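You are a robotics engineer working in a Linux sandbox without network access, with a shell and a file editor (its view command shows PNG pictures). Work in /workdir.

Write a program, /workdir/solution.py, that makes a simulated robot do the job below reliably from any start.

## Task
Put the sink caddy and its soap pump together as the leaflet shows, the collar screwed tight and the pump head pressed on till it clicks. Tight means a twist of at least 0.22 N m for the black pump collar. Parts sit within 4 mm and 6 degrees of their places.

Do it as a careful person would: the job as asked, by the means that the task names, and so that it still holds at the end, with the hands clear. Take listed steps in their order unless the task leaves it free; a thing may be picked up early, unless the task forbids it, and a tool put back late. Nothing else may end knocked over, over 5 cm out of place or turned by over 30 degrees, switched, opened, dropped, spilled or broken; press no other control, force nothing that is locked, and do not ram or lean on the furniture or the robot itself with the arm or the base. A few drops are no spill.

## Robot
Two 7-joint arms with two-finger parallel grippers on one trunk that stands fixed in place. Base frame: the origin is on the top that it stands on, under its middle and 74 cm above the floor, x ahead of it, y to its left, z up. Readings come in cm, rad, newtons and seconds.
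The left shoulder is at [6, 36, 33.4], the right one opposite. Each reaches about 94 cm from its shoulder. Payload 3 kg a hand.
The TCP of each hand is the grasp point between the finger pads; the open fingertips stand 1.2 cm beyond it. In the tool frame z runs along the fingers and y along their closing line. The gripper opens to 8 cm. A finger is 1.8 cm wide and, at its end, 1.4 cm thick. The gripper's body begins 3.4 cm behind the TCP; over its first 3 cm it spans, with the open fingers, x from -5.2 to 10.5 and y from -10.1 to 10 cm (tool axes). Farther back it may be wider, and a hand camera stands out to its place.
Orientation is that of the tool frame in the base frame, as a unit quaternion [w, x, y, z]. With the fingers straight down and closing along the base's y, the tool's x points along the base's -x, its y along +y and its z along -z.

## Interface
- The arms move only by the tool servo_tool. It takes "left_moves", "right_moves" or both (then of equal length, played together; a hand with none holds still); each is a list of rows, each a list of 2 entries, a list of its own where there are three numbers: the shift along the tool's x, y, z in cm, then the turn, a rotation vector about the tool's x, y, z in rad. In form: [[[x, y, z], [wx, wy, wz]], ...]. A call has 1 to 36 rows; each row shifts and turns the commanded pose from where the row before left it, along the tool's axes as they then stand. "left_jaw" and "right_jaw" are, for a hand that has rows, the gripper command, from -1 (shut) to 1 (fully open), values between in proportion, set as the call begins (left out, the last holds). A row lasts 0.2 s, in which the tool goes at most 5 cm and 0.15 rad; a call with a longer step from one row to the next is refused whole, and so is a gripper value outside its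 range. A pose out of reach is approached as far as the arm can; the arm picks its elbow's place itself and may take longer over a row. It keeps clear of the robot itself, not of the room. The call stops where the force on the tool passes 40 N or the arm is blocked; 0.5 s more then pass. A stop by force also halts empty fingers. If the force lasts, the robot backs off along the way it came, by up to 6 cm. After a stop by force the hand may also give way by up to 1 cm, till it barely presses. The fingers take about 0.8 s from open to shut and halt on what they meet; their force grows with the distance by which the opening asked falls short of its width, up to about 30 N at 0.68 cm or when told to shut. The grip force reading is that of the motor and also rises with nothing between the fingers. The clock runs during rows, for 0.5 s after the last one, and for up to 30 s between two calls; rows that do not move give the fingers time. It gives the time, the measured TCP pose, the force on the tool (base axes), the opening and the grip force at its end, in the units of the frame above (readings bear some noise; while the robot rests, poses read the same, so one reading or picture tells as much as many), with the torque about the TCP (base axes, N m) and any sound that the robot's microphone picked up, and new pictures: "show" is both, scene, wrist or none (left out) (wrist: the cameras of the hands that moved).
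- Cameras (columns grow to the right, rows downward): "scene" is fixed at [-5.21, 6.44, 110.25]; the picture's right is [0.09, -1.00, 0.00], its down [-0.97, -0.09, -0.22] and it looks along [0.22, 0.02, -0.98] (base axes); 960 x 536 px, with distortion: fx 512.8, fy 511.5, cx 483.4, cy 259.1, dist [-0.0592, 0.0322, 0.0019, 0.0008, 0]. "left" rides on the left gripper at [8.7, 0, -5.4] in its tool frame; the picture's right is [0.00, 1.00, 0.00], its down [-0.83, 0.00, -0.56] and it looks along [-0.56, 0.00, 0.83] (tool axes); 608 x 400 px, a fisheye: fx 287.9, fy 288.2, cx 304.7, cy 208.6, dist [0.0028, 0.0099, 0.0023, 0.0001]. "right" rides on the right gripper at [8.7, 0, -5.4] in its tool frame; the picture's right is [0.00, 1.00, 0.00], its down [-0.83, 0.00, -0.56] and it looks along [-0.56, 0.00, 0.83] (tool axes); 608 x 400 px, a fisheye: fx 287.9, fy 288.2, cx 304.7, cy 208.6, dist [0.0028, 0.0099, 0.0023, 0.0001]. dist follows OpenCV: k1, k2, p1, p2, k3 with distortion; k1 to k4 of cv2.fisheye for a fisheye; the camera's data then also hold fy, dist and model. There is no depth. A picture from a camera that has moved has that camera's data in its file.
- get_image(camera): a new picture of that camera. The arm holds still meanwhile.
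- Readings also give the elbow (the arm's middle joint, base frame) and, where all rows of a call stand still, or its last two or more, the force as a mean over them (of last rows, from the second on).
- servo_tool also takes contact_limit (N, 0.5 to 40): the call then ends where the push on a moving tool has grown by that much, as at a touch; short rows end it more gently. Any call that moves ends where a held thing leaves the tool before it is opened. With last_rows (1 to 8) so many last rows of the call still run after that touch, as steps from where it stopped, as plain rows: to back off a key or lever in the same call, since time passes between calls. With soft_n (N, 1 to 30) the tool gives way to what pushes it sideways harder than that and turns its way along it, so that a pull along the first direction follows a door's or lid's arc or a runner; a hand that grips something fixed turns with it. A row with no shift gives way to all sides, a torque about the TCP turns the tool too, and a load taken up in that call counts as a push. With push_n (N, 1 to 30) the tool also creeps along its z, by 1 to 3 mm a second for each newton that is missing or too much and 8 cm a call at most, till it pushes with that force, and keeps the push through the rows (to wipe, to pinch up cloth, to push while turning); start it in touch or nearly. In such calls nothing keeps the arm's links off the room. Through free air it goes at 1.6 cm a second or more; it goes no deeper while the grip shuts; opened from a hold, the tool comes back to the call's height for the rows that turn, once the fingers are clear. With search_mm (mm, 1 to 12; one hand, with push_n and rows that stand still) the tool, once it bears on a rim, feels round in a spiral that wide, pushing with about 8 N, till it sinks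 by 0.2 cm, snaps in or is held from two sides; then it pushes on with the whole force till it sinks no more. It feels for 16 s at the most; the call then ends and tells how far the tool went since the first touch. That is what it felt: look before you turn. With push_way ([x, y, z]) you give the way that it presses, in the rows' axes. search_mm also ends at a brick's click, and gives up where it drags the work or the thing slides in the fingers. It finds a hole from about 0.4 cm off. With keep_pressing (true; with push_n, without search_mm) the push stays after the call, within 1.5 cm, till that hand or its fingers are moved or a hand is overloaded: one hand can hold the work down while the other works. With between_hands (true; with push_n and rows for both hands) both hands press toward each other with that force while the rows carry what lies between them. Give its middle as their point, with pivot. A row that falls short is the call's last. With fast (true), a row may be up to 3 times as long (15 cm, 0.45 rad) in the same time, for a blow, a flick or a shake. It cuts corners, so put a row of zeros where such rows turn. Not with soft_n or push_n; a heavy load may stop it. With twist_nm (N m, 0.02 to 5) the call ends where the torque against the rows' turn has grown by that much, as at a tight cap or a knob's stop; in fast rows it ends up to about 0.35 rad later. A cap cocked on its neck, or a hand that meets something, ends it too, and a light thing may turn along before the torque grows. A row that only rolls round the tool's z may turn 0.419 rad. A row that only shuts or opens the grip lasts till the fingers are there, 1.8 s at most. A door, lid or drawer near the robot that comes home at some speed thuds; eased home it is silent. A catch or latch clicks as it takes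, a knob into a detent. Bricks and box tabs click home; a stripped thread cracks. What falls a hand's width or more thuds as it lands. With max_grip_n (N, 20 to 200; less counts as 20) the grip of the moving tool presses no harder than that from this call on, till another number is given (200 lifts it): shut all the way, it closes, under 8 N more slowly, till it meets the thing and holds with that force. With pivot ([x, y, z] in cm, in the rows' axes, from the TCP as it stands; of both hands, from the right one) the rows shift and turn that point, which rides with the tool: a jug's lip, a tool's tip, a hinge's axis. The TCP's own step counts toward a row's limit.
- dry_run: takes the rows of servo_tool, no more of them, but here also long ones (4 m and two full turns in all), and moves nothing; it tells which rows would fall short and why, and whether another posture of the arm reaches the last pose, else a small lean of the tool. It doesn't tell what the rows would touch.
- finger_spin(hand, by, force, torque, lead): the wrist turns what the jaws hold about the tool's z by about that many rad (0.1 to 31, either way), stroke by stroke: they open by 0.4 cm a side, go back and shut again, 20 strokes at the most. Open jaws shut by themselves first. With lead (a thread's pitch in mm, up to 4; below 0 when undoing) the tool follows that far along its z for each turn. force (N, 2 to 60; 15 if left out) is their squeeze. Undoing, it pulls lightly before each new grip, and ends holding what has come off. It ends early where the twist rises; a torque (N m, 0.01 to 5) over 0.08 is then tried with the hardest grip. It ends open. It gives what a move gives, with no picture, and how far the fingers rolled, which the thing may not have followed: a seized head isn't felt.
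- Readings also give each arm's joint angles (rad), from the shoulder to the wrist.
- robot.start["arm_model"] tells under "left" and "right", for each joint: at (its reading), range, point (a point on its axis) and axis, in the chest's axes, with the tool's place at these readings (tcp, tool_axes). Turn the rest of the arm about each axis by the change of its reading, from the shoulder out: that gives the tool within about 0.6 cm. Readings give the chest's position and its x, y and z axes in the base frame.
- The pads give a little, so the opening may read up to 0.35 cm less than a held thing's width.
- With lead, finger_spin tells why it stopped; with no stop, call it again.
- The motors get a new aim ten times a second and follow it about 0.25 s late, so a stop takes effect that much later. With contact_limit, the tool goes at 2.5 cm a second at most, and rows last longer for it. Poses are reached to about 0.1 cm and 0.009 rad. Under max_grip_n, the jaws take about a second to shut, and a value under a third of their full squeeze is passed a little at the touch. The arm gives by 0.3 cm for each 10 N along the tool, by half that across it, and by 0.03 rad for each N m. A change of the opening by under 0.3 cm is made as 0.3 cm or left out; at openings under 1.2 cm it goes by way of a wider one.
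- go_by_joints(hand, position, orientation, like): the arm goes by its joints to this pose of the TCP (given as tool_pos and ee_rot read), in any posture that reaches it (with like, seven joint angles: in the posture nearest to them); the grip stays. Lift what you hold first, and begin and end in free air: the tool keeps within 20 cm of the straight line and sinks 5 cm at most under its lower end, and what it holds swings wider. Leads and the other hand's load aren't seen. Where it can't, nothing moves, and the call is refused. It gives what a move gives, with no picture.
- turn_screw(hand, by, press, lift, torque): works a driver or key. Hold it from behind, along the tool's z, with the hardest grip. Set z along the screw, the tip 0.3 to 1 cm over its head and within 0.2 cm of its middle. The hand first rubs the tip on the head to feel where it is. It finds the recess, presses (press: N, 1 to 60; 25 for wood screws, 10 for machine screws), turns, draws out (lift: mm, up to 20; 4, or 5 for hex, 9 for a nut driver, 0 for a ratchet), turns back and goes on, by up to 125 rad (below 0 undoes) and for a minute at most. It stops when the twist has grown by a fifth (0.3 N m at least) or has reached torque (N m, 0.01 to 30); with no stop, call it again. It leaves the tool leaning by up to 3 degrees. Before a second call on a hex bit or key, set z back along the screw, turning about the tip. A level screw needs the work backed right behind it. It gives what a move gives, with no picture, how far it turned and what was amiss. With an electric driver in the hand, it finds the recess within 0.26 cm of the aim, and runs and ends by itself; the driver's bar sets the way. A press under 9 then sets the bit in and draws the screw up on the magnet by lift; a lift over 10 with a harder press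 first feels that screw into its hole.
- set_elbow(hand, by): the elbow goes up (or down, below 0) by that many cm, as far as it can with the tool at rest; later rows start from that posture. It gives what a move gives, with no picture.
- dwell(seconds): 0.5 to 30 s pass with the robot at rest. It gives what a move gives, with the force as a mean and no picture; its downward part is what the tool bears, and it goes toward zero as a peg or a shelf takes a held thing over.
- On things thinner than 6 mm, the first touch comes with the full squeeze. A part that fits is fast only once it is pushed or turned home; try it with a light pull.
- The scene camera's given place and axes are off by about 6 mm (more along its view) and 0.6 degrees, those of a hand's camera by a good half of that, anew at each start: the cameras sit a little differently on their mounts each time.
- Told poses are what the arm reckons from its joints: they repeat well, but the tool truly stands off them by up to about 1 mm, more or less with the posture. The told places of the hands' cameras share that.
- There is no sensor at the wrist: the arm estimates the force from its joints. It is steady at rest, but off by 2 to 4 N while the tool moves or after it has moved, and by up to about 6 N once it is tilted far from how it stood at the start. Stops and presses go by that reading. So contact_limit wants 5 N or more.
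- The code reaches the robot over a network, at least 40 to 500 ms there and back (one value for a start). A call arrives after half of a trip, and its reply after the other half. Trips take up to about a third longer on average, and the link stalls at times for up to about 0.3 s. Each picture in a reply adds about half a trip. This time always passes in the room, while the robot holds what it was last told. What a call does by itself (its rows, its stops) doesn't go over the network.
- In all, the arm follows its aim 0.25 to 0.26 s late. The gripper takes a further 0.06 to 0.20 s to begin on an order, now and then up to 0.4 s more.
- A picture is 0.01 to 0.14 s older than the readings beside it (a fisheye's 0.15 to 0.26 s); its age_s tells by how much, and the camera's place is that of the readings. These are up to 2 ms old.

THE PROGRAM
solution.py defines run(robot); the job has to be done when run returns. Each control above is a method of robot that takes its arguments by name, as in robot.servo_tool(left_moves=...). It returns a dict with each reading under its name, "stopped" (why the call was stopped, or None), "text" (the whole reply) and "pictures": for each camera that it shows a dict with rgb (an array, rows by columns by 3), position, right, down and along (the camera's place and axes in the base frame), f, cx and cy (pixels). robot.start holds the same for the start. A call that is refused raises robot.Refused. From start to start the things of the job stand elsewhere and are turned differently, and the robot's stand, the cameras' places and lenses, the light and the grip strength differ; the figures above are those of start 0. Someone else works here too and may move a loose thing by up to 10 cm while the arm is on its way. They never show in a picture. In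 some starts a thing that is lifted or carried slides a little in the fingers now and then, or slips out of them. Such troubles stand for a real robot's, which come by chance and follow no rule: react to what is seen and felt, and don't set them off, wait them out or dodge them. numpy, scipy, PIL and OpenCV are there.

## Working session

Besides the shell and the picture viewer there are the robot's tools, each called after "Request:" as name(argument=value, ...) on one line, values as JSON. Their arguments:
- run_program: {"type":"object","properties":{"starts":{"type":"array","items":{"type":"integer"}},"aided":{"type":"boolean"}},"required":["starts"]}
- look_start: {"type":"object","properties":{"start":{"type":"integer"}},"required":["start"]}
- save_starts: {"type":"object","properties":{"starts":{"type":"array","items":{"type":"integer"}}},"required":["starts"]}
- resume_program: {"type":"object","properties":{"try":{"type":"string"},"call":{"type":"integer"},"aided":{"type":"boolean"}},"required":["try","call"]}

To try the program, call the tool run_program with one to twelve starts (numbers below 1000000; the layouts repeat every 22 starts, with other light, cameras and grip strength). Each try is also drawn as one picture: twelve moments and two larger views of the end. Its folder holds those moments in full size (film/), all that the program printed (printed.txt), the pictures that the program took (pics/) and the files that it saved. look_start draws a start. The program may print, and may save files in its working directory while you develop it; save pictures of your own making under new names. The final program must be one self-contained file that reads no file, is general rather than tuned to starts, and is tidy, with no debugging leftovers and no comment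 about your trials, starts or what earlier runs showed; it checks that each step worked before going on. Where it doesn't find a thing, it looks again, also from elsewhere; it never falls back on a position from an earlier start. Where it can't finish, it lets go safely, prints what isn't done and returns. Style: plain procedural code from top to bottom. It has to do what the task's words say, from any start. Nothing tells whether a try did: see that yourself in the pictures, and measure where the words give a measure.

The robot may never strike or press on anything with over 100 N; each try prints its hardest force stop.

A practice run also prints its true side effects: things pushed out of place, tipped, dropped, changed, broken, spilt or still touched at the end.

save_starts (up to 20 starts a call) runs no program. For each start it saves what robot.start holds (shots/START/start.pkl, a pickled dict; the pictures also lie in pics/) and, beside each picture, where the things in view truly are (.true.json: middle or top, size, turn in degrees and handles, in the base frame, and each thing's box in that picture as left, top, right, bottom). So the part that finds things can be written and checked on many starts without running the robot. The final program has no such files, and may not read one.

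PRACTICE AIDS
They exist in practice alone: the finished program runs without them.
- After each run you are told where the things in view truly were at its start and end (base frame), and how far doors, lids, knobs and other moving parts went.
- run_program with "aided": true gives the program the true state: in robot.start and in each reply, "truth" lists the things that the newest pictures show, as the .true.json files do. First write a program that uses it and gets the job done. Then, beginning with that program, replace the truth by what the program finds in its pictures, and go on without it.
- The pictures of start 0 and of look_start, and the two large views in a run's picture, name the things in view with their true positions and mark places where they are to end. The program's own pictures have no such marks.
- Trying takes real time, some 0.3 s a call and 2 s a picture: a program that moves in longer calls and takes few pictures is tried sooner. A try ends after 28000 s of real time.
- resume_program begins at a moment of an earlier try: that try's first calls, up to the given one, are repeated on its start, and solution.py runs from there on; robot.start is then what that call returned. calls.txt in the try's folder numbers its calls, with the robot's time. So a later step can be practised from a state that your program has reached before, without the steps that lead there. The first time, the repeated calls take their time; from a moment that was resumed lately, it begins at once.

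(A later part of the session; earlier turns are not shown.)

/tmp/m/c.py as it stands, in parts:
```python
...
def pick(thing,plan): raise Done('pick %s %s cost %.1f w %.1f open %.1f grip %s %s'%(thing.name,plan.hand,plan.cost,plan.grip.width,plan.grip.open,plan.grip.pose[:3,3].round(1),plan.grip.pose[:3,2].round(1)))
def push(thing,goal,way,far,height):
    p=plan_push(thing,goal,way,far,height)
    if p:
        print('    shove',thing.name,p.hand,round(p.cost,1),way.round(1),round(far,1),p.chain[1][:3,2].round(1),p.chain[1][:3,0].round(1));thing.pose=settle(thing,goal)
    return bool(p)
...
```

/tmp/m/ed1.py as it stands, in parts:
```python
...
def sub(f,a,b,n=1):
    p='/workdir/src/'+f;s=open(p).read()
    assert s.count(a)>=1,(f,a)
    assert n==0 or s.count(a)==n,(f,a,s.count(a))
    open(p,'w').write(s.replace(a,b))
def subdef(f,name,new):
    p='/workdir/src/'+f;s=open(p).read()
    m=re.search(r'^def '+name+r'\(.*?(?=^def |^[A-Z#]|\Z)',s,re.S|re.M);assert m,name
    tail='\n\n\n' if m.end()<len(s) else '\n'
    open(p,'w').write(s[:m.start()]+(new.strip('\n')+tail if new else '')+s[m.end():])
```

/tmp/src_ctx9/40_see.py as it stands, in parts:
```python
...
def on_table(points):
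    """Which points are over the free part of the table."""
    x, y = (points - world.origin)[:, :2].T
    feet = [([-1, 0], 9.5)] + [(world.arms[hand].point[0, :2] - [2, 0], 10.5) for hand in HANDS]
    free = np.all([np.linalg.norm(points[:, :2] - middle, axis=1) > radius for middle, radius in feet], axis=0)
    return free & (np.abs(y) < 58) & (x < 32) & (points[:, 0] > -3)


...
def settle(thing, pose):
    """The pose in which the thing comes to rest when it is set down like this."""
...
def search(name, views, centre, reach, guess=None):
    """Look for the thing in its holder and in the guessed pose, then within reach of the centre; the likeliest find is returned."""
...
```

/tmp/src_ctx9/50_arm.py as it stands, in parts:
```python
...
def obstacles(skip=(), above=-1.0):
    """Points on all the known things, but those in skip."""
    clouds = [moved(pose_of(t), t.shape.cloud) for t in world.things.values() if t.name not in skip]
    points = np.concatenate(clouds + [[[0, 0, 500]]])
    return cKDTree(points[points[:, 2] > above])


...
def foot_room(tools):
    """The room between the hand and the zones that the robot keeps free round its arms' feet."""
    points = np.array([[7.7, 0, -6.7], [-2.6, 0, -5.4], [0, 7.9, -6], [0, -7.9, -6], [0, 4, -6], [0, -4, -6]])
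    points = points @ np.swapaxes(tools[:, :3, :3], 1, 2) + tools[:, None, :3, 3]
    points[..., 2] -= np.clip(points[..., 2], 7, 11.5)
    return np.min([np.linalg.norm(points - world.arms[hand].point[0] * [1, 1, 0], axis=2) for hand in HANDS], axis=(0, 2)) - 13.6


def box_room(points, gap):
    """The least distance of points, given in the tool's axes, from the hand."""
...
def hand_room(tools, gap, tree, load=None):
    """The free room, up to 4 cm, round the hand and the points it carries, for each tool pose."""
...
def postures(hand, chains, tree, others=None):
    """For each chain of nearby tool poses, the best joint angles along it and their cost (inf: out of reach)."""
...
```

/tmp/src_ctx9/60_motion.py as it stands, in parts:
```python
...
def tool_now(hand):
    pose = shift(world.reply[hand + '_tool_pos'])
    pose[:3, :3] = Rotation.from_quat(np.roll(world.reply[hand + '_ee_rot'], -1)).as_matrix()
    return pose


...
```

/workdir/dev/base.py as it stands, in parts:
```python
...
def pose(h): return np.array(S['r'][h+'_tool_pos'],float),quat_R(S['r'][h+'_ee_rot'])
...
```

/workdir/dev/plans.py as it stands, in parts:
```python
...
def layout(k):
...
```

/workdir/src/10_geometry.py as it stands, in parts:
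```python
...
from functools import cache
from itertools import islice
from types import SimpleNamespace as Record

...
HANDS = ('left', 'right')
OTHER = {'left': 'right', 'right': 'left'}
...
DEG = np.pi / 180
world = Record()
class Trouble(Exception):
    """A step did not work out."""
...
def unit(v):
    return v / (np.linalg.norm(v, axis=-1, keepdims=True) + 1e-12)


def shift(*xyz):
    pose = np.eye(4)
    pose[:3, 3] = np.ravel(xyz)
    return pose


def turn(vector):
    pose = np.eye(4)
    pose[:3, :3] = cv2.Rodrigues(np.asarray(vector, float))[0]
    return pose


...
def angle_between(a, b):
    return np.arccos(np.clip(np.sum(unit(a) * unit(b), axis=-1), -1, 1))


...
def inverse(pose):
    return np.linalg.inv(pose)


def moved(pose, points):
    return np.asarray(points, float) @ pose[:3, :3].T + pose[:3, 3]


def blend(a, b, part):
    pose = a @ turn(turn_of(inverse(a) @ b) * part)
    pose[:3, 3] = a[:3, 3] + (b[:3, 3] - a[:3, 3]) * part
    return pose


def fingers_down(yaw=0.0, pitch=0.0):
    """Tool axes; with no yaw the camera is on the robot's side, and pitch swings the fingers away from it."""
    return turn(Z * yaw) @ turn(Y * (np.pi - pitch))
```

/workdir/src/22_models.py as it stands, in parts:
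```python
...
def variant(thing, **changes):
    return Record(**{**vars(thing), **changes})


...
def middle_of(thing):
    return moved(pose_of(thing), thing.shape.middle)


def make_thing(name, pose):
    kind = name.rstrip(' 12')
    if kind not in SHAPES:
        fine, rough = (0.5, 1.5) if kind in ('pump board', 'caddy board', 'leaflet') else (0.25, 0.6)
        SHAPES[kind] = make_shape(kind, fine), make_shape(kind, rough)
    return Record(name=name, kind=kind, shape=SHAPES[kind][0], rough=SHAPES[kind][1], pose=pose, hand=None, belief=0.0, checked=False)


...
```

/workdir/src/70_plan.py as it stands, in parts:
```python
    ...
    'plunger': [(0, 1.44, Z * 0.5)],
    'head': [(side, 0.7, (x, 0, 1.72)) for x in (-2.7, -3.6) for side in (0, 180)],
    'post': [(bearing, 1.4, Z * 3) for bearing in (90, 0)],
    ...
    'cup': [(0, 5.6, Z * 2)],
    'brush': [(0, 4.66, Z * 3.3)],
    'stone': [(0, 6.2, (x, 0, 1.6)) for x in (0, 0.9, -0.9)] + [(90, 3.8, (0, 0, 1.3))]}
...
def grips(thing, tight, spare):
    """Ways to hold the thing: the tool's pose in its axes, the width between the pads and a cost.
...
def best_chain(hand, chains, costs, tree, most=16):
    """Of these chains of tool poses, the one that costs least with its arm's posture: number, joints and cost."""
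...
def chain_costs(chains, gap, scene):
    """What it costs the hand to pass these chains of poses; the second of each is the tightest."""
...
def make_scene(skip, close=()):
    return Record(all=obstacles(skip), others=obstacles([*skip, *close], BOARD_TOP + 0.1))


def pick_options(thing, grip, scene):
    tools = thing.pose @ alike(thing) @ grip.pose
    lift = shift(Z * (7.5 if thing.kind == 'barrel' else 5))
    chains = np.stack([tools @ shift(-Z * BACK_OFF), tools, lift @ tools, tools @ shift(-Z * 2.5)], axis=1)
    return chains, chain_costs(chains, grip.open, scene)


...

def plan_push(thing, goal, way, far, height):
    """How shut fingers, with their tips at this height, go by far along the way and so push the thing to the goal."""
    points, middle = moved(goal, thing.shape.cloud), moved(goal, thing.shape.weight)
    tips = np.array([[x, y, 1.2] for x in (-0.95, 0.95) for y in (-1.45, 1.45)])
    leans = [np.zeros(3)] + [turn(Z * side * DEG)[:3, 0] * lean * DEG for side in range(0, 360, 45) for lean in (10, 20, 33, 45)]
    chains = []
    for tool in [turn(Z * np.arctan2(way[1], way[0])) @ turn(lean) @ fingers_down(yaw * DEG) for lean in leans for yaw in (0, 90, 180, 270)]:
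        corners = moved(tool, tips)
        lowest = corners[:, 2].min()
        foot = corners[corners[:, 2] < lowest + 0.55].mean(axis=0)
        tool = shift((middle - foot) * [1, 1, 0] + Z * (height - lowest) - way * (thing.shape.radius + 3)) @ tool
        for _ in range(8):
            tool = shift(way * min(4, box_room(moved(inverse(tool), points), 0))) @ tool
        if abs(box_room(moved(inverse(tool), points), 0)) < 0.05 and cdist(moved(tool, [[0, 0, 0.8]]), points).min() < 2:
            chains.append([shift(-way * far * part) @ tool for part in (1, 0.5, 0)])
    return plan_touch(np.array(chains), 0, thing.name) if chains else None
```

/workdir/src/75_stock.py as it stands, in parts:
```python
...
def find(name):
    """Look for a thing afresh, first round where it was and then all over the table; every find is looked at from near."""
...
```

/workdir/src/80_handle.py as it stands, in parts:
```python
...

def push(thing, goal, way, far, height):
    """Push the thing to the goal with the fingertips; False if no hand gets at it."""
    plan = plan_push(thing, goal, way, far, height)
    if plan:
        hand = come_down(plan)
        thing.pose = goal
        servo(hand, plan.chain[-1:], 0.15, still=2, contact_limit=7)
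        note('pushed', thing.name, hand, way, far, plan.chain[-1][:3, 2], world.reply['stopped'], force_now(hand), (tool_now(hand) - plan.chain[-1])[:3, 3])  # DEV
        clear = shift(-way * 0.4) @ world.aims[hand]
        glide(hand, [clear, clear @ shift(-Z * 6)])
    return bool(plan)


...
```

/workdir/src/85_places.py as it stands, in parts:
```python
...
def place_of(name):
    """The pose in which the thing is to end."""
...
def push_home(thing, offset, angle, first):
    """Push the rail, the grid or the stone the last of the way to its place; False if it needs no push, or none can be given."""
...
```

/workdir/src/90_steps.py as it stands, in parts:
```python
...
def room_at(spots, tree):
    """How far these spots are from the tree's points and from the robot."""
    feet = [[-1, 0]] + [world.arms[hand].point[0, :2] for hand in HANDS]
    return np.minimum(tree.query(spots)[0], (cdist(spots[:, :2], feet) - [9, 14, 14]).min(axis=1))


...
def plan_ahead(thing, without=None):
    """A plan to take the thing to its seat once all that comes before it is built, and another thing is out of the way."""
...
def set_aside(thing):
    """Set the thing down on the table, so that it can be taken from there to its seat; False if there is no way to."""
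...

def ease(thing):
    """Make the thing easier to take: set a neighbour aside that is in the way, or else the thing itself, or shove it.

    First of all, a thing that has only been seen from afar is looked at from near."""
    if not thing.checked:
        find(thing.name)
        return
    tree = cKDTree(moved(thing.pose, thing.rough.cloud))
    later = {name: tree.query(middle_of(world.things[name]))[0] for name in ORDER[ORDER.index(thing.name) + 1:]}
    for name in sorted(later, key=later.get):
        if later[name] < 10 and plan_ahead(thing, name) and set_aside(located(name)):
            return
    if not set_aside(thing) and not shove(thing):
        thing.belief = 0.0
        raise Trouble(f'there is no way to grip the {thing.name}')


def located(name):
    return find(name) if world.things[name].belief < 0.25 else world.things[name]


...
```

```bash
cd /workdir; cat > /tmp/m/d.py <<'E'
__name__='x'
exec(open('/workdir/dev/plans.py').read())
_pt=plan_touch
def plan_touch(chains,gap,name):
    ch = np.concatenate([chains[:, :1] @ shift(-Z * 6), chains], axis=1)
    costs = chain_costs(ch, gap, make_scene([name]))
    r=_pt(chains,gap,name)
    print('      chains',len(chains),'foot ok',(foot_room(chains[:,0])>0.1).sum(),'free',np.isfinite(costs).sum(),r and (r.hand,round(r.cost,1)))
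    return r
for k,n in ((6,'grid'),(8,'head'),(12,'head')):
    T=layout(k)
    for m in ORDER[:ORDER.index(n)]: T[m].pose=place_of(m)
    thing=T[n]
    scene, points = make_scene([thing.name]), moved(thing.pose, thing.rough.cloud)
    steps = np.array([turn(Z * bearing * DEG)[:3, 0] * far for bearing in range(0, 360, 20) for far in (3, 6, 9)])
    room = np.minimum(room_at(middle_of(thing) + steps, scene.others), thing.shape.radius + 7) - 0.1 * np.linalg.norm(steps, axis=1)
    print(k,n,middle_of(thing).round(1),'room now',room_at(middle_of(thing)[None],scene.others))
    for i in np.argsort(-room)[:24]:
        step=steps[i]
        path = points + Z * 0.45 + np.linspace(0, 1, 10)[:, None, None] * step
        free = scene.all.query(path, distance_upper_bound=0.5)[0].min(axis=1)
        ok=free[1:].min() >= min(0.35, free[0]),on_table(path[-1]).all()
        if all(ok): print('   ',step[:2].round(1),room[i].round(1),end='');plan_push(thing, shift(step) @ thing.pose, unit(step), np.linalg.norm(step) + 0.5, points[:, 2].min() + 0.4)
E
OPENBLAS_NUM_THREADS=1 python /tmp/m/d.py
```

```text
6 grid [ 21.  -29.5   0.7] room now [2.37]
    [-1.6  8.9] 5.5      chains 108 foot ok 18 free 0 None
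    [-1.   5.9] 4.1      chains 108 foot ok 18 free 0 None
    [-0.5  3. ] 3.0      chains 108 foot ok 18 free 0 None
    [-4.5  7.8] 2.8      chains 108 foot ok 44 free 0 None
    [-3.   5.2] 2.2      chains 108 foot ok 44 free 0 None
    [-1.5  2.6] 2.0      chains 108 foot ok 44 free 0 None
8 head [15.9 45.1  1.2] room now [-0.54]
    [4.5 7.8] 7.3      chains 91 foot ok 0 free 0 None
    [1.6 8.9] 6.4      chains 93 foot ok 0 free 0 None
    [-1.6  8.9] 4.9      chains 93 foot ok 1 free 0 None
    [4.6 3.9] 4.9      chains 89 foot ok 0 free 0 None
    [3.  5.2] 4.7      chains 91 foot ok 0 free 0 None
    [1.  5.9] 4.0      chains 93 foot ok 0 free 0 None
    [-4.5  7.8] 2.8      chains 93 foot ok 3 free 0 None
    [-1.   5.9] 2.8      chains 93 foot ok 1 free 0 None
    [2.3 1.9] 2.2      chains 89 foot ok 0 free 0 None
    [1.5 2.6] 2.0      chains 91 foot ok 0 free 0 None
    [2.8 1. ] 2.0      chains 88 foot ok 0 free 0 None
    [0.5 3. ] 1.6      chains 93 foot ok 0 free 0 None
    [3. 0.] 1.5      chains 91 foot ok 0 free 0 None
    [-3.   5.2] 1.3      chains 93 foot ok 3 free 0 None
    [-0.5  3. ] 1.0      chains 93 foot ok 1 free 0 None
    [ 4.6 -3.9] 0.8      chains 86 foot ok 1 free 0 None
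12 head [18.8 40.6  1.2] room now [-0.38]
    [8.5 3.1] 7.7      chains 86 foot ok 0 free 0 None
    [6.9 5.8] 7.4      chains 89 foot ok 0 free 0 None
    [4.5 7.8] 6.4      chains 93 foot ok 0 free 0 None
    [5.6 2.1] 5.0      chains 86 foot ok 0 free 0 None
    [1.6 8.9] 4.8      chains 88 foot ok 0 free 0 None
    [4.6 3.9] 4.8      chains 89 foot ok 0 free 0 None
    [3.  5.2] 4.0      chains 93 foot ok 0 free 0 None
    [1.  5.9] 2.8      chains 88 foot ok 0 free 0 None
    [-1.6  8.9] 2.6      chains 107 foot ok 4 free 0 None
    [2.8 1. ] 2.3      chains 86 foot ok 0 free 0 None
    [3. 0.] 2.2      chains 86 foot ok 0 free 0 None
    [2.3 1.9] 2.2      chains 89 foot ok 0 free 0 None
    [ 2.8 -1. ] 1.7      chains 90 foot ok 0 free 0 None
    [1.5 2.6] 1.7      chains 93 foot ok 0 free 0 None
    [ 3.  -5.2] 1.2      chains 93 foot ok 4 free 0 None
    [-1.   5.9] 1.2      chains 107 foot ok 4 free 0 None
    [ 2.3 -1.9] 1.1      chains 91 foot ok 0 free 0 None
```

```bash
cd /workdir; cat > /tmp/m/ed4.py <<'E'
exec(open('/tmp/m/ed1.py').read())
subdef('70_plan.py','plan_touch','''
def plan_touch(chains, gap, name, costs=0.0):
    """The best hand, and the best of these chains of poses, to work on the named thing with the jaws open by gap (None: there is none)."""
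    chains = np.concatenate([chains[:, :1] @ shift(-Z * 6), chains], axis=1)
    costs = costs + chain_costs(chains, gap, make_scene([name]))
    ways = [variant(best_chain(hand, chains, costs, obstacles(), 48), hand=hand, gap=gap) for hand in HANDS]
    best = min(ways, key=lambda way: way.cost + 0.03 * np.linalg.norm((tool_now(way.hand) - chains[0, 0])[:3, 3]))
    return best if np.isfinite(best.cost) else None
''')
subdef('70_plan.py','plan_push','''
def plan_push(thing, goal, way, far, heights):
    """How shut fingers, with their tips at one of these heights, go by far along the way and so push the thing to the goal."""
    points, middle, side = moved(goal, thing.shape.cloud), moved(goal, thing.shape.weight), np.cross(Z, way)
    strip = points[(np.abs((points - middle) @ side) < 0.45) & (points[:, 2] < min(points[:, 2].max() - 0.2, max(heights) + 1.2))]
    tips = np.array([[x, y, 1.2] for x in (-0.95, 0.95) for y in (-1.45, 1.45)])
    leans = [np.zeros(3)] + [turn(Z * about * DEG)[:3, 0] * lean * DEG for about in range(0, 360, 45) for lean in (10, 20, 27, 35, 45)]
    chains, costs = [], []
    for lean, yaw, height, aside in product(leans, (0, 90, 180, 270), heights, (0, 0.7, -0.7)):
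        tool = turn(Z * np.arctan2(way[1], way[0])) @ turn(lean) @ fingers_down(yaw * DEG)
        corners = moved(tool, tips)
        lift = Z * (height - corners[:, 2].min())
        tool = shift((middle - corners.mean(axis=0)) * [1, 1, 0] + lift + side * aside - way * (thing.shape.radius + 3)) @ tool
        for _ in range(6):
            tool = shift(way * min(4, box_room(moved(inverse(tool), points), 0))) @ tool
        if box_room(moved(inverse(tool), points), 0) > -0.05 and box_room(moved(inverse(tool), strip), 0) < 0.25:
            chains.append([shift(-way * far * part) @ tool for part in (1, 0.5, 0)])
            costs.append(1.5 * abs(aside) + height - heights[0] + 3 * abs(tool[:3, 0] @ way * tool[:3, 0] @ side))
    return plan_touch(np.array(chains), 0, thing.name, np.array(costs)) if chains else None
''')
sub('70_plan.py',"3 * abs(tool[:3, 0] @ way * tool[:3, 0] @ side)","3 * abs((tool[:3, 0] @ way) * (tool[:3, 0] @ side))")
sub('10_geometry.py',"from itertools import islice\n","from itertools import islice, product\n")
sub('70_plan.py',"    'head': [(side, 0.7,","    'head': [(side, 6.25, (-1.81, 0, 1.45)) for side in (90, 270)] + [(side, 0.7,")
sub('70_plan.py',"    'brush': [(0, 4.66","    'grid': [(90, 5.6, (0, y, 1.55)) for y in (0, 1.8, -1.8, 3.4, -3.4)],\n    'brush': [(0, 4.66")
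sub('80_handle.py',"def push(thing, goal, way, far, height):","def push(thing, goal, way, far, *heights):")
sub('80_handle.py',"plan_push(thing, goal, way, far, height)","plan_push(thing, goal, way, far, heights)")
subdef('90_steps.py','shove','''
def shove(thing, enough):
    """Push the thing along to where it has more room, and where enough holds for it; False if there is no way to."""
    scene, points = make_scene([thing.name]), moved(thing.pose, thing.rough.cloud)
    low, high = points[:, 2].min(), points[:, 2].max()
    steps = np.array([turn(Z * bearing * DEG)[:3, 0] * far for bearing in range(0, 360, 20) for far in (4, 8, 12)])
    room = np.minimum(room_at(middle_of(thing) + steps, scene.others), thing.shape.radius + 7) - 0.1 * np.linalg.norm(steps, axis=1)
    for step in steps[np.argsort(-room)[:30]]:
        path, goal = points + Z * 0.45 + np.linspace(0, 1, 13)[:, None, None] * step, shift(step) @ thing.pose
        free = scene.all.query(path, distance_upper_bound=0.5)[0].min(axis=1)
        if free[1:].min() >= min(0.35, free[0]) and on_table(path[-1]).all() and enough(variant(thing, pose=settle(thing, goal))):
            if push(thing, goal, unit(step), np.linalg.norm(step) + 0.5, low + 0.4, min(low + 1.1, high - 0.4)):
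                thing.belief = 0.0
                return True
    return False
''')
subdef('90_steps.py','ease','''
def ease(thing):
    """Make the thing easier to take, by the gentlest means that will do; but first look at it from near."""
    if not thing.checked:
        find(thing.name)
        return
    tree = cKDTree(moved(thing.pose, thing.rough.cloud))
    apart = {name: tree.query(middle_of(world.things[name]))[0] for name in ORDER[ORDER.index(thing.name) + 1:]}
    neighbours = [name for name in sorted(apart, key=apart.get) if apart[name] < 11]
    if not (any(plan_ahead(thing, name) and set_aside(located(name)) for name in neighbours)
            or (thing.kind != 'ball' and shove(thing, plan_ahead))
            or set_aside(thing)
            or shove(thing, bool)
            or any(set_aside(located(name)) for name in neighbours)):
        thing.belief = 0.0
        raise Trouble(f'there is no way to grip the {thing.name}')
''')
E
python /tmp/m/ed4.py; sed -i 's/def push(thing,goal,way,far,height):/def push(thing,goal,way,far,*height):/' /tmp/m/c.py
cat > /tmp/m/d2.py <<'E'
__name__='x'
exec(open('/workdir/dev/plans.py').read())
print(make_thing('head',np.eye(4)).shape.cloud[:,0].min())
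def push(thing,goal,way,far,*h):
    t0=time.time();p=plan_push(thing,goal,way,far,h)
    print('   ',thing.name,way.round(1),round(far,1),p and (p.hand,round(p.cost,1),(p.chain[-1][:3,3]-moved(goal,thing.shape.middle)).round(2),'z',p.chain[1][:3,2].round(2),'x',p.chain[1][:3,0].round(2)),'%.0fs'%(time.time()-t0));return bool(p)
for k in (0,7,14):
    T=layout(k);print(k,middle_of(T['base']))
    for n in ORDER:
        T[n].pose=place_of(n)
        if n=='rail': push_home(T[n],np.array([0,-0.5,0]),0,True)
        if n=='grid': push_home(T[n],np.array([-1,-0.2,0.5]),0,True)
        if n=='stone':
            for o in ([-.4,0,0],[.4,0,0],[0,.4,0],[0,-.4,0]): T[n].pose=shift(o)@place_of(n);push_home(T[n],np.array(o),0,True)
E
export OPENBLAS_NUM_THREADS=1; (python /tmp/m/c.py 6 4 > /tmp/m/c1.txt 2>&1 &  (python /tmp/m/d2.py;python /tmp/m/c.py 8 12 )> /tmp/m/c2.txt 2>&1; wait); cat /tmp/m/c1.txt /tmp/m/c2.txt
```

```text
6 rail [ 36. -43.] right 7.2 1.6 2s
    shove grid left 2.8 [-0.2  1.   0. ] 12.5 [ 0.  -0.2 -1. ] [ 1.   0.2 -0. ]
6 NONE 2s grid [ 19. -18.] shoved 6s
6 stone [ 29. -37.] left 7.6 1.6 1s
    shove plunger right 1.7 [ 0.5 -0.9  0. ] 12.5 [ 0.2  0.1 -1. ] [-0.9 -0.5 -0.2]
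4 AHEAD plunger [41. 19.] shoved 5s
4 collar [11. 56.] left 8.4 1.6 3s
     aside head [13. 15.  0.] [0. 0. 1.]
4 NONE 4s head [13. 50.] pick head left cost 11.8 w 6.2 open 7.8 grip [-1.8 -0.1  1.9] [ 0.   0.3 -1. ] 105s
     aside stone [13. 14.  0.] [0. 0. 1.]
4 NONE 10s stone [  6. -16.] pick stone right cost 9.0 w 6.2 open 7.0 grip [1.3 0.  2.5] [ 0.1  0.  -1. ] 110s
-4.979402884079732
0 [34.   5.8  1.2]
    rail [0. 1. 0.] 1.6 ('right', np.float64(0.3), array([  0.21, -11.02,   0.73]), 'z', array([-0.17,  0.  , -0.98]), 'x', array([-0., -1., -0.])) 3s
    grid [1. 0. 0.] 2.0 None 2s
    grid [0. 1. 0.] 1.0 ('right', np.float64(2.3), array([-0.21, -5.47,  1.58]), 'z', array([ 0.17, -0.  , -0.98]), 'x', array([-0.98,  0.  , -0.17])) 2s
    stone [1. 0. 0.] 1.1 ('right', np.float64(1.1), array([-3.69,  0.  ,  1.04]), 'z', array([ 0.45,  0.  , -0.89]), 'x', array([-0., -1., -0.])) 2s
    stone [-1. -0. -0.] 1.1 None 1s
    stone [-0. -1. -0.] 1.1 None 1s
    stone [0. 1. 0.] 1.1 ('right', np.float64(2.0), array([-0.69, -4.06,  1.13]), 'z', array([ 0.57,  0.  , -0.82]), 'x', array([-0., -1., -0.])) 2s
7 [34.   0.8  1.2]
    rail [0. 1. 0.] 1.6 ('right', np.float64(0.4), array([  0.41, -11.02,   0.92]), 'z', array([-0.34,  0.  , -0.94]), 'x', array([-0., -1., -0.])) 3s
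    grid [1. 0. 0.] 2.0 None 2s
    grid [0. 1. 0.] 1.0 ('left', np.float64(2.2), array([-0.21, -5.47,  1.58]), 'z', array([ 0.17, -0.  , -0.98]), 'x', array([-0.98,  0.  , -0.17])) 2s
    stone [1. 0. 0.] 1.1 ('right', np.float64(1.3), array([-3.69,  0.  ,  1.04]), 'z', array([ 0.45,  0.  , -0.89]), 'x', array([-0., -1., -0.])) 2s
    stone [-1. -0. -0.] 1.1 None 1s
    stone [-0. -1. -0.] 1.1 None 1s
    stone [0. 1. 0.] 1.1 ('right', np.float64(2.2), array([-0.69, -4.06,  1.13]), 'z', array([ 0.57,  0.  , -0.82]), 'x', array([-0., -1., -0.])) 2s
14 [34.   0.8  1.2]
    rail [0. 1. 0.] 1.6 ('right', np.float64(0.4), array([  0.41, -11.02,   0.92]), 'z', array([-0.34,  0.  , -0.94]), 'x', array([-0., -1., -0.])) 3s
    grid [1. 0. 0.] 2.0 None 2s
    grid [0. 1. 0.] 1.0 ('right', np.float64(2.8), array([-0.21, -5.47,  1.58]), 'z', array([ 0.17, -0.  , -0.98]), 'x', array([-0.98,  0.  , -0.17])) 2s
    stone [1. 0. 0.] 1.1 ('right', np.float64(1.3), array([-3.69,  0.  ,  1.04]), 'z', array([ 0.45,  0.  , -0.89]), 'x', array([-0., -1., -0.])) 2s
    stone [-1. -0. -0.] 1.1 None 1s
    stone [-0. -1. -0.] 1.1 None 1s
    stone [0. 1. 0.] 1.1 ('right', np.float64(2.2), array([-0.69, -4.06,  1.13]), 'z', array([ 0.57,  0.  , -0.82]), 'x', array([-0., -1., -0.])) 2s
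     aside ball [20. 11.  0.] [0. 0. 1.]
8 AHEAD ball [33. 26.] pick ball right cost 4.8 w 1.4 open 3.0 grip [0.5 0.  1.7] [ 0.  0. -1.] 9s
8 NONE 3s head [16. 45.] there is no way to grip the head 93s
8 stone [ 18. -25.] left 8.0 1.6 1s
    shove head left 4.0 [-0.2  1.   0. ] 8.5 [-0.7 -0.1 -0.7] [-0.7 -0.1  0.7]
12 NONE 3s head [17. 48.] shoved 92s
    shove head left 5.5 [-0.2  1.   0. ] 4.5 [-0.3  0.2 -0.9] [ 0.9  0.2 -0.2]
12 NONE 3s head [17. 52.] shoved 89s
12 NONE 3s head [17. 52.] there is no way to grip the head 70s
12 rail [ 37. -40.] right 7.4 1.6 2s
```

```bash
cd /workdir; ls runs | grep -E "^01[78]" | tr '\n' ' '; ls runs/*/keep.pkl; ls /tmp/*keep* /tmp/k*.py /tmp/*/k*.py 2>/dev/null | head; cat > /tmp/m/d3.py <<'E'
__name__='x'
exec(open('/workdir/dev/plans.py').read())
for k in (8,12):
    T=layout(k);n='head'
    for m in ORDER[:ORDER.index(n)]: T[m].pose=place_of(m)
    thing=T[n];sc=make_scene([n]);print(k,middle_of(thing).round(1),'spout',(-thing.pose[:2,0]).round(2),'origin',world.origin.round(1),world.arms['left'].point[0].round(1))
    rows=[]
    for g in grips(thing,True,True):
        ch,c=pick_options(thing,g,sc);f=foot_room(ch[:,1])[0];h=hand_room(ch[:,1],g.open,sc.all)[0]
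        if f>-1.5:
            _fr=foot_room;foot_room=lambda t:np.full(len(t),4.0);h=hand_room(ch[0],g.open,sc.all);foot_room=_fr
            if h[1]>-0.3:
                ps=[postures(hd,ch,sc.all,world.arms[OTHER[hd]].rest)[1][0] for hd in HANDS]
                rows.append((round(f,2),h.round(1),g.width,g.pose[:3,3].round(1),ch[0,1,:3,2].round(2),ch[0,1,:3,0].round(2),np.round(ps,1)))
    for r in sorted(rows,key=lambda r:-r[0])[:9]: print('  ',*r)
E
OPENBLAS_NUM_THREADS=1 python /tmp/m/d3.py
```

```text
017_start22 017_start23 017_start27 017_start30 018_start44 018_start45 018_start46 018_start47 018_start52 018_start55 018_start60 018_start65 runs/018_start44/keep.pkl
runs/018_start45/keep.pkl
8 [15.9 45.1  1.2] spout [-0.31  0.95] origin [34.1 10.8 -0. ] [ 6.  36.  33.4]
   0.21 [-1.2 -0.3  4.   1. ] 0.7 [-4.1  0.   2.6] [ 0.27 -0.83 -0.49] [ 0.15 -0.47  0.87] [inf inf]
   0.1 [3.4 0.1 4.  1.6] 2.6 [-0.3  0.2  2.2] [-0.22 -0.77 -0.6 ] [-0.16 -0.58  0.8 ] [inf inf]
   -0.34 [4.  0.  4.  1.9] 6.25 [-1.8  1.   1.7] [-0.64 -0.22 -0.74] [-0.7  -0.24  0.67] [3.2 inf]
   -0.35 [4.  0.7 4.  3.1] 6.25 [-1.8  0.8  2.1] [-0.27 -0.08 -0.96] [ 0.92  0.27 -0.28] [4.3 inf]
   -0.47 [1.3 0.4 4.  2.3] 0.7 [-4.6  0.   2. ] [ 0.21 -0.64 -0.74] [ 0.23 -0.7   0.67] [inf inf]
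   -0.52 [ 0.2 -0.3  4.   1.2] 0.7 [-3.7  0.   1.8] [ 0.25 -0.76 -0.6 ] [ 0.19 -0.58  0.8 ] [inf inf]
   -0.56 [ 0.3 -0.2  4.   1.3] 0.7 [-3.7  0.   1.8] [ 0.24 -0.75 -0.61] [ 0.19 -0.58  0.79] [inf inf]
   -0.6 [ 4.  -0.   4.   1.8] 2.6 [-0.9  0.4  1.5] [-0.08 -0.7  -0.71] [-0.08 -0.7   0.71] [inf inf]
   -0.68 [4.  0.5 4.  2.3] 6.25 [-1.8  0.2  2.4] [-0.65 -0.27 -0.71] [-0.66 -0.27  0.7 ] [3.2 inf]
12 [18.8 40.6  1.2] spout [ 0.26 -0.97] origin [34.1  0.8 -0. ] [ 6.  36.  33.4]
   0.11 [ 4.  -0.2  4.   1.9] 6.25 [-1.8 -0.2  1.9] [-0.41 -0.06 -0.91] [ 0.9   0.12 -0.42] [inf inf]
   0.06 [-4.4 -0.2 -0.2 -1.7] 2.6 [ 0.4 -0.4  1.9] [-0.33 -0.61 -0.72] [-0.35 -0.63  0.69] [inf inf]
   0.05 [4. 0. 4. 2.] 6.25 [-1.8  0.1  2.5] [-0.44 -0.11 -0.89] [ 0.86  0.22 -0.45] [inf inf]
   -0.21 [4.  0.7 4.  2.9] 6.25 [-1.8 -0.3  2.2] [-0.35 -0.06 -0.94] [ 0.92  0.16 -0.35] [inf inf]
   -0.53 [4.  0.8 4.  2.8] 6.25 [-1.9 -0.7  2.2] [-0.22 -0.05 -0.97] [ 0.95  0.19 -0.23] [4.6 inf]
   -0.58 [3.8 0.7 4.  3. ] 2.6 [ 0.5 -0.5  2. ] [-0.08 -0.15 -0.99] [ 0.45  0.88 -0.17] [inf inf]
   -0.88 [-3.1  0.8  1.8  0. ] 2.6 [ 0.2 -0.1  2.3] [-0.08 -0.71 -0.7 ] [-0.08 -0.7   0.71] [inf inf]
   -0.91 [-2.4  0.8  1.7  0.2] 2.6 [ 0.1 -0.   2.3] [-0.19 -0.59 -0.79] [-0.24 -0.75  0.62] [inf inf]
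   -1.01 [4.  0.5 4.  2.5] 6.25 [-1.8 -0.1  1.9] [-0.24 -0.09 -0.97] [ 0.91  0.33 -0.25] [5.3 inf]
```

```bash
cd /workdir; cat > /tmp/m/k.py <<'E'
__name__='x'
exec(open('/workdir/dev/plans.py').read())
layout(0)
P=np.array([[7.7, 0, -6.7], [-2.6, 0, -5.4], [0, 7.9, -6], [0, -7.9, -6], [0, 4, -6], [0, -4, -6]])
seen=set()
for s in (44,45):
    d=pickle.load(open(f'/workdir/runs/018_start{s}/keep.pkl','rb'));world.arms=d['arms']
    for r in d['out']:
        t=r['text'];m=re.search(r'stopped in row[^;]*',t) if 'stopped' in t else None
        why=m[0][28:90] if m else '-'
        pts=moved(r['tool'],P);z=pts[:,2].copy();pts[:,2]-=np.clip(pts[:,2],7,11.5)
        dd=np.min([np.linalg.norm(pts-world.arms[h].point[0]*[1,1,0],axis=1) for h in HANDS],axis=0)
        if dd.argmin()<2 or dd.min()<13.3 or 1: print(s,int(r['own']),'pt',dd.argmin(),'d %.2f z %.1f'%(dd.min(),z[dd.argmin()]),'lean %.0f'%(angle_between(r['tool'][:3,2],-Z)/DEG),why[-34:]) if dd.argmin()<2 else None
print(d['out'][0]['dry'][0][2][:600])
E
sed -i '1i import re' /tmp/m/k.py; OPENBLAS_NUM_THREADS=1 python /tmp/m/k.py | sort -k4,4 -k6,6n | cut -c1-330 | head -60
```

```text
44 0 pt 0 d 13.73 z 21.6 lean 0 -
44 1 pt 0 d 13.89 z 20.0 lean 15 -
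44 1 pt 0 d 13.99 z 19.9 lean 15 -
44 0 pt 0 d 15.40 z 24.1 lean 30 -
45 0 pt 0 d 15.51 z 21.7 lean 15 -
44 1 pt 0 d 16.46 z 22.0 lean 0 -
45 1 pt 0 d 16.76 z 21.5 lean 0 -
45 1 pt 0 d 16.98 z 24.9 lean 30 -
45 0 pt 0 d 17.37 z 24.8 lean 0 -
45 1 pt 0 d 17.79 z 25.8 lean 30 -
45 1 pt 0 d 17.81 z 26.0 lean 30 -
45 1 pt 0 d 18.00 z 24.8 lean 45 -
45 1 pt 0 d 18.37 z 24.2 lean 30 -
45 1 pt 0 d 18.44 z 25.4 lean 45 -
45 1 pt 0 d 18.56 z 25.7 lean 45 -
44 1 pt 0 d 18.83 z 26.0 lean 45 -
45 1 pt 0 d 18.97 z 26.1 lean 45 -
45 1 pt 0 d 19.38 z 26.5 lean 30 -
44 1 pt 0 d 19.54 z 26.5 lean 30 -
45 1 pt 0 d 19.77 z 28.2 lean 30 -
45 1 pt 0 d 20.59 z 28.0 lean 30 -
45 1 pt 0 d 20.79 z 28.0 lean 30 -
44 1 pt 0 d 20.95 z 28.3 lean 30 -
45 1 pt 0 d 21.40 z 28.6 lean 30 -
44 0 pt 1 d 14.64 z 19.9 lean 0 -
44 0 pt 1 d 15.47 z 22.0 lean 0 -
45 0 pt 1 d 15.71 z 22.1 lean 0 -
44 1 pt 1 d 16.33 z 20.7 lean 0 -
45 1 pt 1 d 16.35 z 20.8 lean 0 -
45 0 pt 1 d 16.37 z 21.9 lean 30 -
45 1 pt 1 d 16.56 z 20.9 lean 0 -
44 1 pt 1 d 16.65 z 20.3 lean 0 -
45 0 pt 1 d 16.73 z 23.0 lean 0 -
44 1 pt 1 d 16.77 z 21.1 lean 0 -
44 1 pt 1 d 16.78 z 20.8 lean 0 -
44 1 pt 1 d 16.87 z 21.0 lean 0 -
45 1 pt 1 d 17.06 z 20.6 lean 0 -
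45 1 pt 1 d 17.33 z 23.9 lean 45 -
44 1 pt 1 d 17.40 z 20.7 lean 0 -
44 1 pt 1 d 17.45 z 20.5 lean 0 -
45 1 pt 1 d 17.50 z 24.2 lean 45 -
45 1 pt 1 d 17.82 z 20.2 lean 0 -
44 1 pt 1 d 17.86 z 23.2 lean 15 -
44 1 pt 1 d 18.52 z 24.2 lean 45 ked (forearm on something outside)
45 1 pt 1 d 18.77 z 22.8 lean 30 -
45 1 pt 1 d 18.82 z 24.2 lean 30 -
45 1 pt 1 d 18.88 z 23.8 lean 30 -
45 1 pt 1 d 18.93 z 23.7 lean 30 -
45 1 pt 1 d 18.98 z 23.4 lean 30 -
45 1 pt 1 d 19.06 z 24.6 lean 30 -
44 1 pt 1 d 19.43 z 22.9 lean 30 ked (forearm on something outside)
44 1 pt 1 d 19.66 z 23.5 lean 30 -
44 1 pt 1 d 19.84 z 23.0 lean 31 ked (forearm on something outside)
45 0 pt 1 d 20.14 z 24.1 lean 0 -
45 1 pt 1 d 20.40 z 22.6 lean 30 -
44 1 pt 1 d 20.59 z 24.2 lean 31 ked (forearm on something outside)
44 1 pt 1 d 20.91 z 24.0 lean 30 ked (forearm on something outside)
44 1 pt 1 d 21.60 z 25.4 lean 30 ked (forearm on something outside)
right hand would fall short: row 6, 7, 8, 9 (row 6: the arm would meet the robot's body; short by 1.6 cm and 0.0 rad; no clear posture reaches the last pose from here)
```

```bash
cd /workdir; cat > /tmp/m/k.py <<'E'
import re
__name__='x'
exec(open('/workdir/dev/plans.py').read())
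layout(0)
P=np.array([[7.7, 0, -6.7], [-2.6, 0, -5.4], [0, 7.9, -6], [0, -7.9, -6], [0, 4, -6], [0, -4, -6]])
rows=[]
for s in (44,45):
    d=pickle.load(open(f'/workdir/runs/018_start{s}/keep.pkl','rb'));world.arms=d['arms']
    for r in d['out']:
        for A,B,t in r['dry']:
            m=re.search(r"\(row (\d+): the arm would meet the robot's body; short by ([\d.]+)",t)
            if m and int(m[1])>1:
                far=(int(m[1])-1)*2-float(m[2]);T=blend(A,B,far/16)
                pts=moved(T,P);z=pts[:,2].copy();pts[:,2]-=np.clip(pts[:,2],7,11.5)
                ax=min([world.arms[h].point[0]*[1,1,0] for h in HANDS],key=lambda a:np.linalg.norm(a-T[:3,3]))
                dd=np.linalg.norm(pts-ax,axis=1);out=unit((T[:3,3]-ax)*[1,1,0])
                if A[2,3]<6: rows.append((dd.argmin(),round(dd.min()-13.6,2),round(A[2,3],1),int(r['own']),round(float(np.arcsin(-T[:3,2]@out)/DEG)),round(np.arctan2(out[1]*np.sign(ax[1]),out[0])/DEG),round(float(T[:3,0]@out),2),round(np.linalg.norm((T[:3,3]-ax)[:2]),1)))
print('pt resid z own leanout bearing x.out r');
for k in (0,1):
    print(k,*[r[1:] for r in sorted(rows) if r[0]==k and r[2]<2],sep='\n')
for k in range(6): print(k,np.percentile([r[1] for r in rows if r[0]==k] or [9],[0,10,25,50,75,90]).round(2),sum(r[0]==k for r in rows))
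E
OPENBLAS_NUM_THREADS=1 python /tmp/m/k.py | sed 's/np.float64//g; s/[()]//g' | cut -c1-200 | head -60
```

```text
pt resid z own leanout bearing x.out r
0
-1.35, 1.5, 1, 30, 28, -0.51, 12.7
-1.29, 1.5, 1, 22, 5, -0.64, 14.6
-0.93, 1.5, 1, 32, 8, -0.53, 13.2
-0.89, 1.5, 1, 44, 20, -0.7, 13.4
-0.87, 1.5, 1, 30, 23, -0.86, 16.0
-0.8, 1.5, 1, 40, 26, -0.65, 13.4
-0.79, 1.5, 1, 42, 10, -0.67, 13.5
-0.77, 1.5, 1, 29, -4, -0.48, 13.3
-0.76, 1.5, 1, 43, 12, -0.69, 13.5
-0.76, 1.5, 1, 45, -2, -0.71, 13.5
-0.73, 1.5, 1, 36, -2, -0.59, 13.5
-0.68, 1.5, 1, 42, 12, -0.66, 13.6
-0.64, 1.5, 1, 29, -24, -0.49, 13.4
-0.6, 1.5, 0, 0, -21, -0.85, 18.9
-0.59, 1.5, 1, 21, -39, -0.63, 15.2
-0.59, 1.5, 1, 45, -18, -0.71, 13.7
-0.58, 1.5, 1, 29, 6, -0.85, 16.3
-0.56, 1.5, 1, 31, -36, -0.52, 13.5
-0.53, 1.5, 1, 43, -5, -0.68, 13.7
-0.53, 1.5, 1, 44, -19, -0.7, 13.8
-0.52, 1.5, 1, 36, -7, -0.58, 13.7
-0.52, 1.5, 1, 42, 0, -0.66, 13.7
-0.5, 1.5, 1, 44, -11, -0.69, 13.8
-0.46, 1.5, 1, 35, -40, -0.58, 13.7
-0.45, 1.5, 1, 34, -51, -0.56, 13.7
-0.44, 1.5, 1, 30, -69, -0.87, 16.5
-0.44, 1.5, 1, 31, -30, -0.52, 13.7
-0.44, 1.5, 1, 44, -61, -0.7, 13.9
-0.43, 1.5, 1, 32, -18, -0.53, 13.7
-0.43, 1.5, 1, 44, -66, -0.7, 13.9
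-0.42, 1.5, 1, 42, -13, -0.67, 13.8
-0.41, 1.5, 1, 29, -23, -0.85, 16.4
-0.41, 1.5, 1, 37, -20, -0.6, 13.8
-0.4, 1.5, 1, 45, -37, -0.7, 13.9
-0.39, 1.5, 1, 27, -29, -0.46, 13.7
-0.39, 1.5, 1, 33, -51, -0.54, 13.7
-0.38, 1.5, 1, 37, -23, -0.6, 13.8
-0.36, 1.5, 0, 29, -26, -0.85, 16.5
-0.36, 1.5, 1, 27, 28, -0.45, 13.7
-0.36, 1.5, 1, 29, -6, -0.84, 16.4
-0.36, 1.5, 1, 36, -12, -0.59, 13.8
-0.34, 1.5, 0, 34, -60, -0.56, 13.8
-0.34, 1.5, 1, 35, -29, -0.57, 13.8
-0.34, 1.5, 1, 37, -55, -0.61, 13.9
-0.34, 1.5, 1, 44, -65, -0.69, 14.0
-0.33, 1.5, 0, -13, -24, -0.86, 20.7
-0.32, 1.5, 1, 41, -36, -0.66, 13.9
-0.31, 1.5, 1, 28, -44, -0.47, 13.8
-0.3, 1.5, 1, 26, -26, -0.76, 16.1
-0.29, 1.5, 1, 44, -55, -0.69, 14.0
-0.28, 1.5, 1, 43, -37, -0.68, 14.0
-0.27, 1.5, 1, 28, -14, -0.82, 16.4
-0.27, 1.5, 1, 43, -49, -0.68, 14.0
-0.26, 1.5, 1, 42, -51, -0.66, 14.0
-0.25, 1.5, 1, 28, -13, -0.82, 16.4
-0.25, 1.5, 1, 44, -59, -0.69, 14.0
-0.22, 1.5, 1, 39, -48, -0.64, 14.0
-0.22, 1.5, 1, 41, -29, -0.65, 14.0
```

```bash
cd /workdir; cat > /tmp/m/k2.py <<'E'
import re
from scipy.optimize import least_squares
__name__='x'
exec(open('/workdir/dev/plans.py').read())
layout(0)
Ts=[];AX=[];own=[]
for s in (44,45):
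    d=pickle.load(open(f'/workdir/runs/018_start{s}/keep.pkl','rb'));world.arms=d['arms']
    for r in d['out']:
        for A,B,t in r['dry']:
            m=re.search(r"\(row (\d+): the arm would meet the robot's body; short by ([\d.]+)",t)
            if m and int(m[1])>1 and A[2,3]<10:
                T=blend(A,B,((int(m[1])-1)*2-float(m[2]))/16);Ts.append(T);own.append(r['own'])
                AX.append(min([world.arms[h].point[0]*[1,1,0] for h in HANDS],key=lambda a:np.linalg.norm(a-T[:3,3])))
Ts=np.array(Ts);AX=np.array(AX);side=np.sign(AX[:,1]);print(len(Ts))
def res(p,full=False):
    P=np.array([[p[0],0,p[1]],[p[2],0,p[3]],[0,p[4],p[5]],[0,-p[4],p[5]],[0,p[6],p[5]],[0,-p[6],p[5]]])
    pts=P@np.swapaxes(Ts[:,:3,:3],1,2)+Ts[:,None,:3,3]
    pts[...,2]-=np.clip(pts[...,2],p[7],p[8])
    c=AX+np.stack([np.full(len(AX),p[9]),p[10]*side+p[12],0*side],1)
    d=np.linalg.norm(pts-c[:,None],axis=2)-p[11]
    return (d.min(1),d.argmin(1)) if full else np.r_[d.min(1),(p-p0)*0.15]
p0=np.array([7.7,-6.7,-2.6,-5.4,7.9,-6,4,7,11.5,0,0,13.6,0])
r=least_squares(res,p0,loss='soft_l1',f_scale=0.15);print(r.x.round(2))
for p in (p0,r.x):
    e,k=res(p,True)
    for j in range(6):
        if (k==j).sum(): print(j,(k==j).sum(),np.percentile(e[k==j],[0,10,25,50,75,90,100]).round(2))
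e,k=res(r.x,True)
out=unit((Ts[:,:3,3]-AX)*[1,1,0]);b=np.arctan2(out[:,1]*side,out[:,0])/DEG
for sd in (1,-1):
  print(sd,[(lo,np.median(e[m]).round(2),m.sum()) for lo in range(-80,80,20) if (m:=(b>lo)&(b<=lo+20)&(side==sd)).sum()])
E
OPENBLAS_NUM_THREADS=1 python /tmp/m/k2.py | sed 's/np.float64//g; s/np.int64//g'| cut -c1-300
```

```text
279
[ 7.62 -7.54 -3.81  0.91  7.19 -5.6   4.    9.11 13.73  0.15 -0.36 13.42  0.02]
0 136 [-1.35 -0.6  -0.44 -0.27 -0.11  0.17  4.29]
1 50 [-1.19 -0.49 -0.15  2.33  3.13  4.54  5.08]
2 51 [-0.99 -0.49 -0.37  0.01  0.16  1.76  4.6 ]
3 42 [-1.19 -0.92 -0.63 -0.3  -0.03  1.05  2.36]
0 134 [-0.85 -0.26 -0.13 -0.    0.12  0.2   4.09]
1 60 [-5.24 -2.61 -1.14 -0.01  1.14  1.55  4.21]
2 45 [-0.26 -0.18 -0.14  0.07  0.44  0.84  4.82]
3 40 [-0.97 -0.71 -0.17 -0.03  0.2   0.98  2.11]
1 [(-80, (0.03), (17)), (-60, (-0.06), (44)), (-40, (-0.06), (24)), (-20, (0.11), (31)), (0, (0.07), (13)), (20, (-0.08), (4))]
-1 [(-80, (-0.0), (10)), (-60, (-0.06), (21)), (-40, (-0.02), (53)), (-20, (0.01), (33)), (0, (-0.11), (18)), (20, (-0.03), (11))]
```

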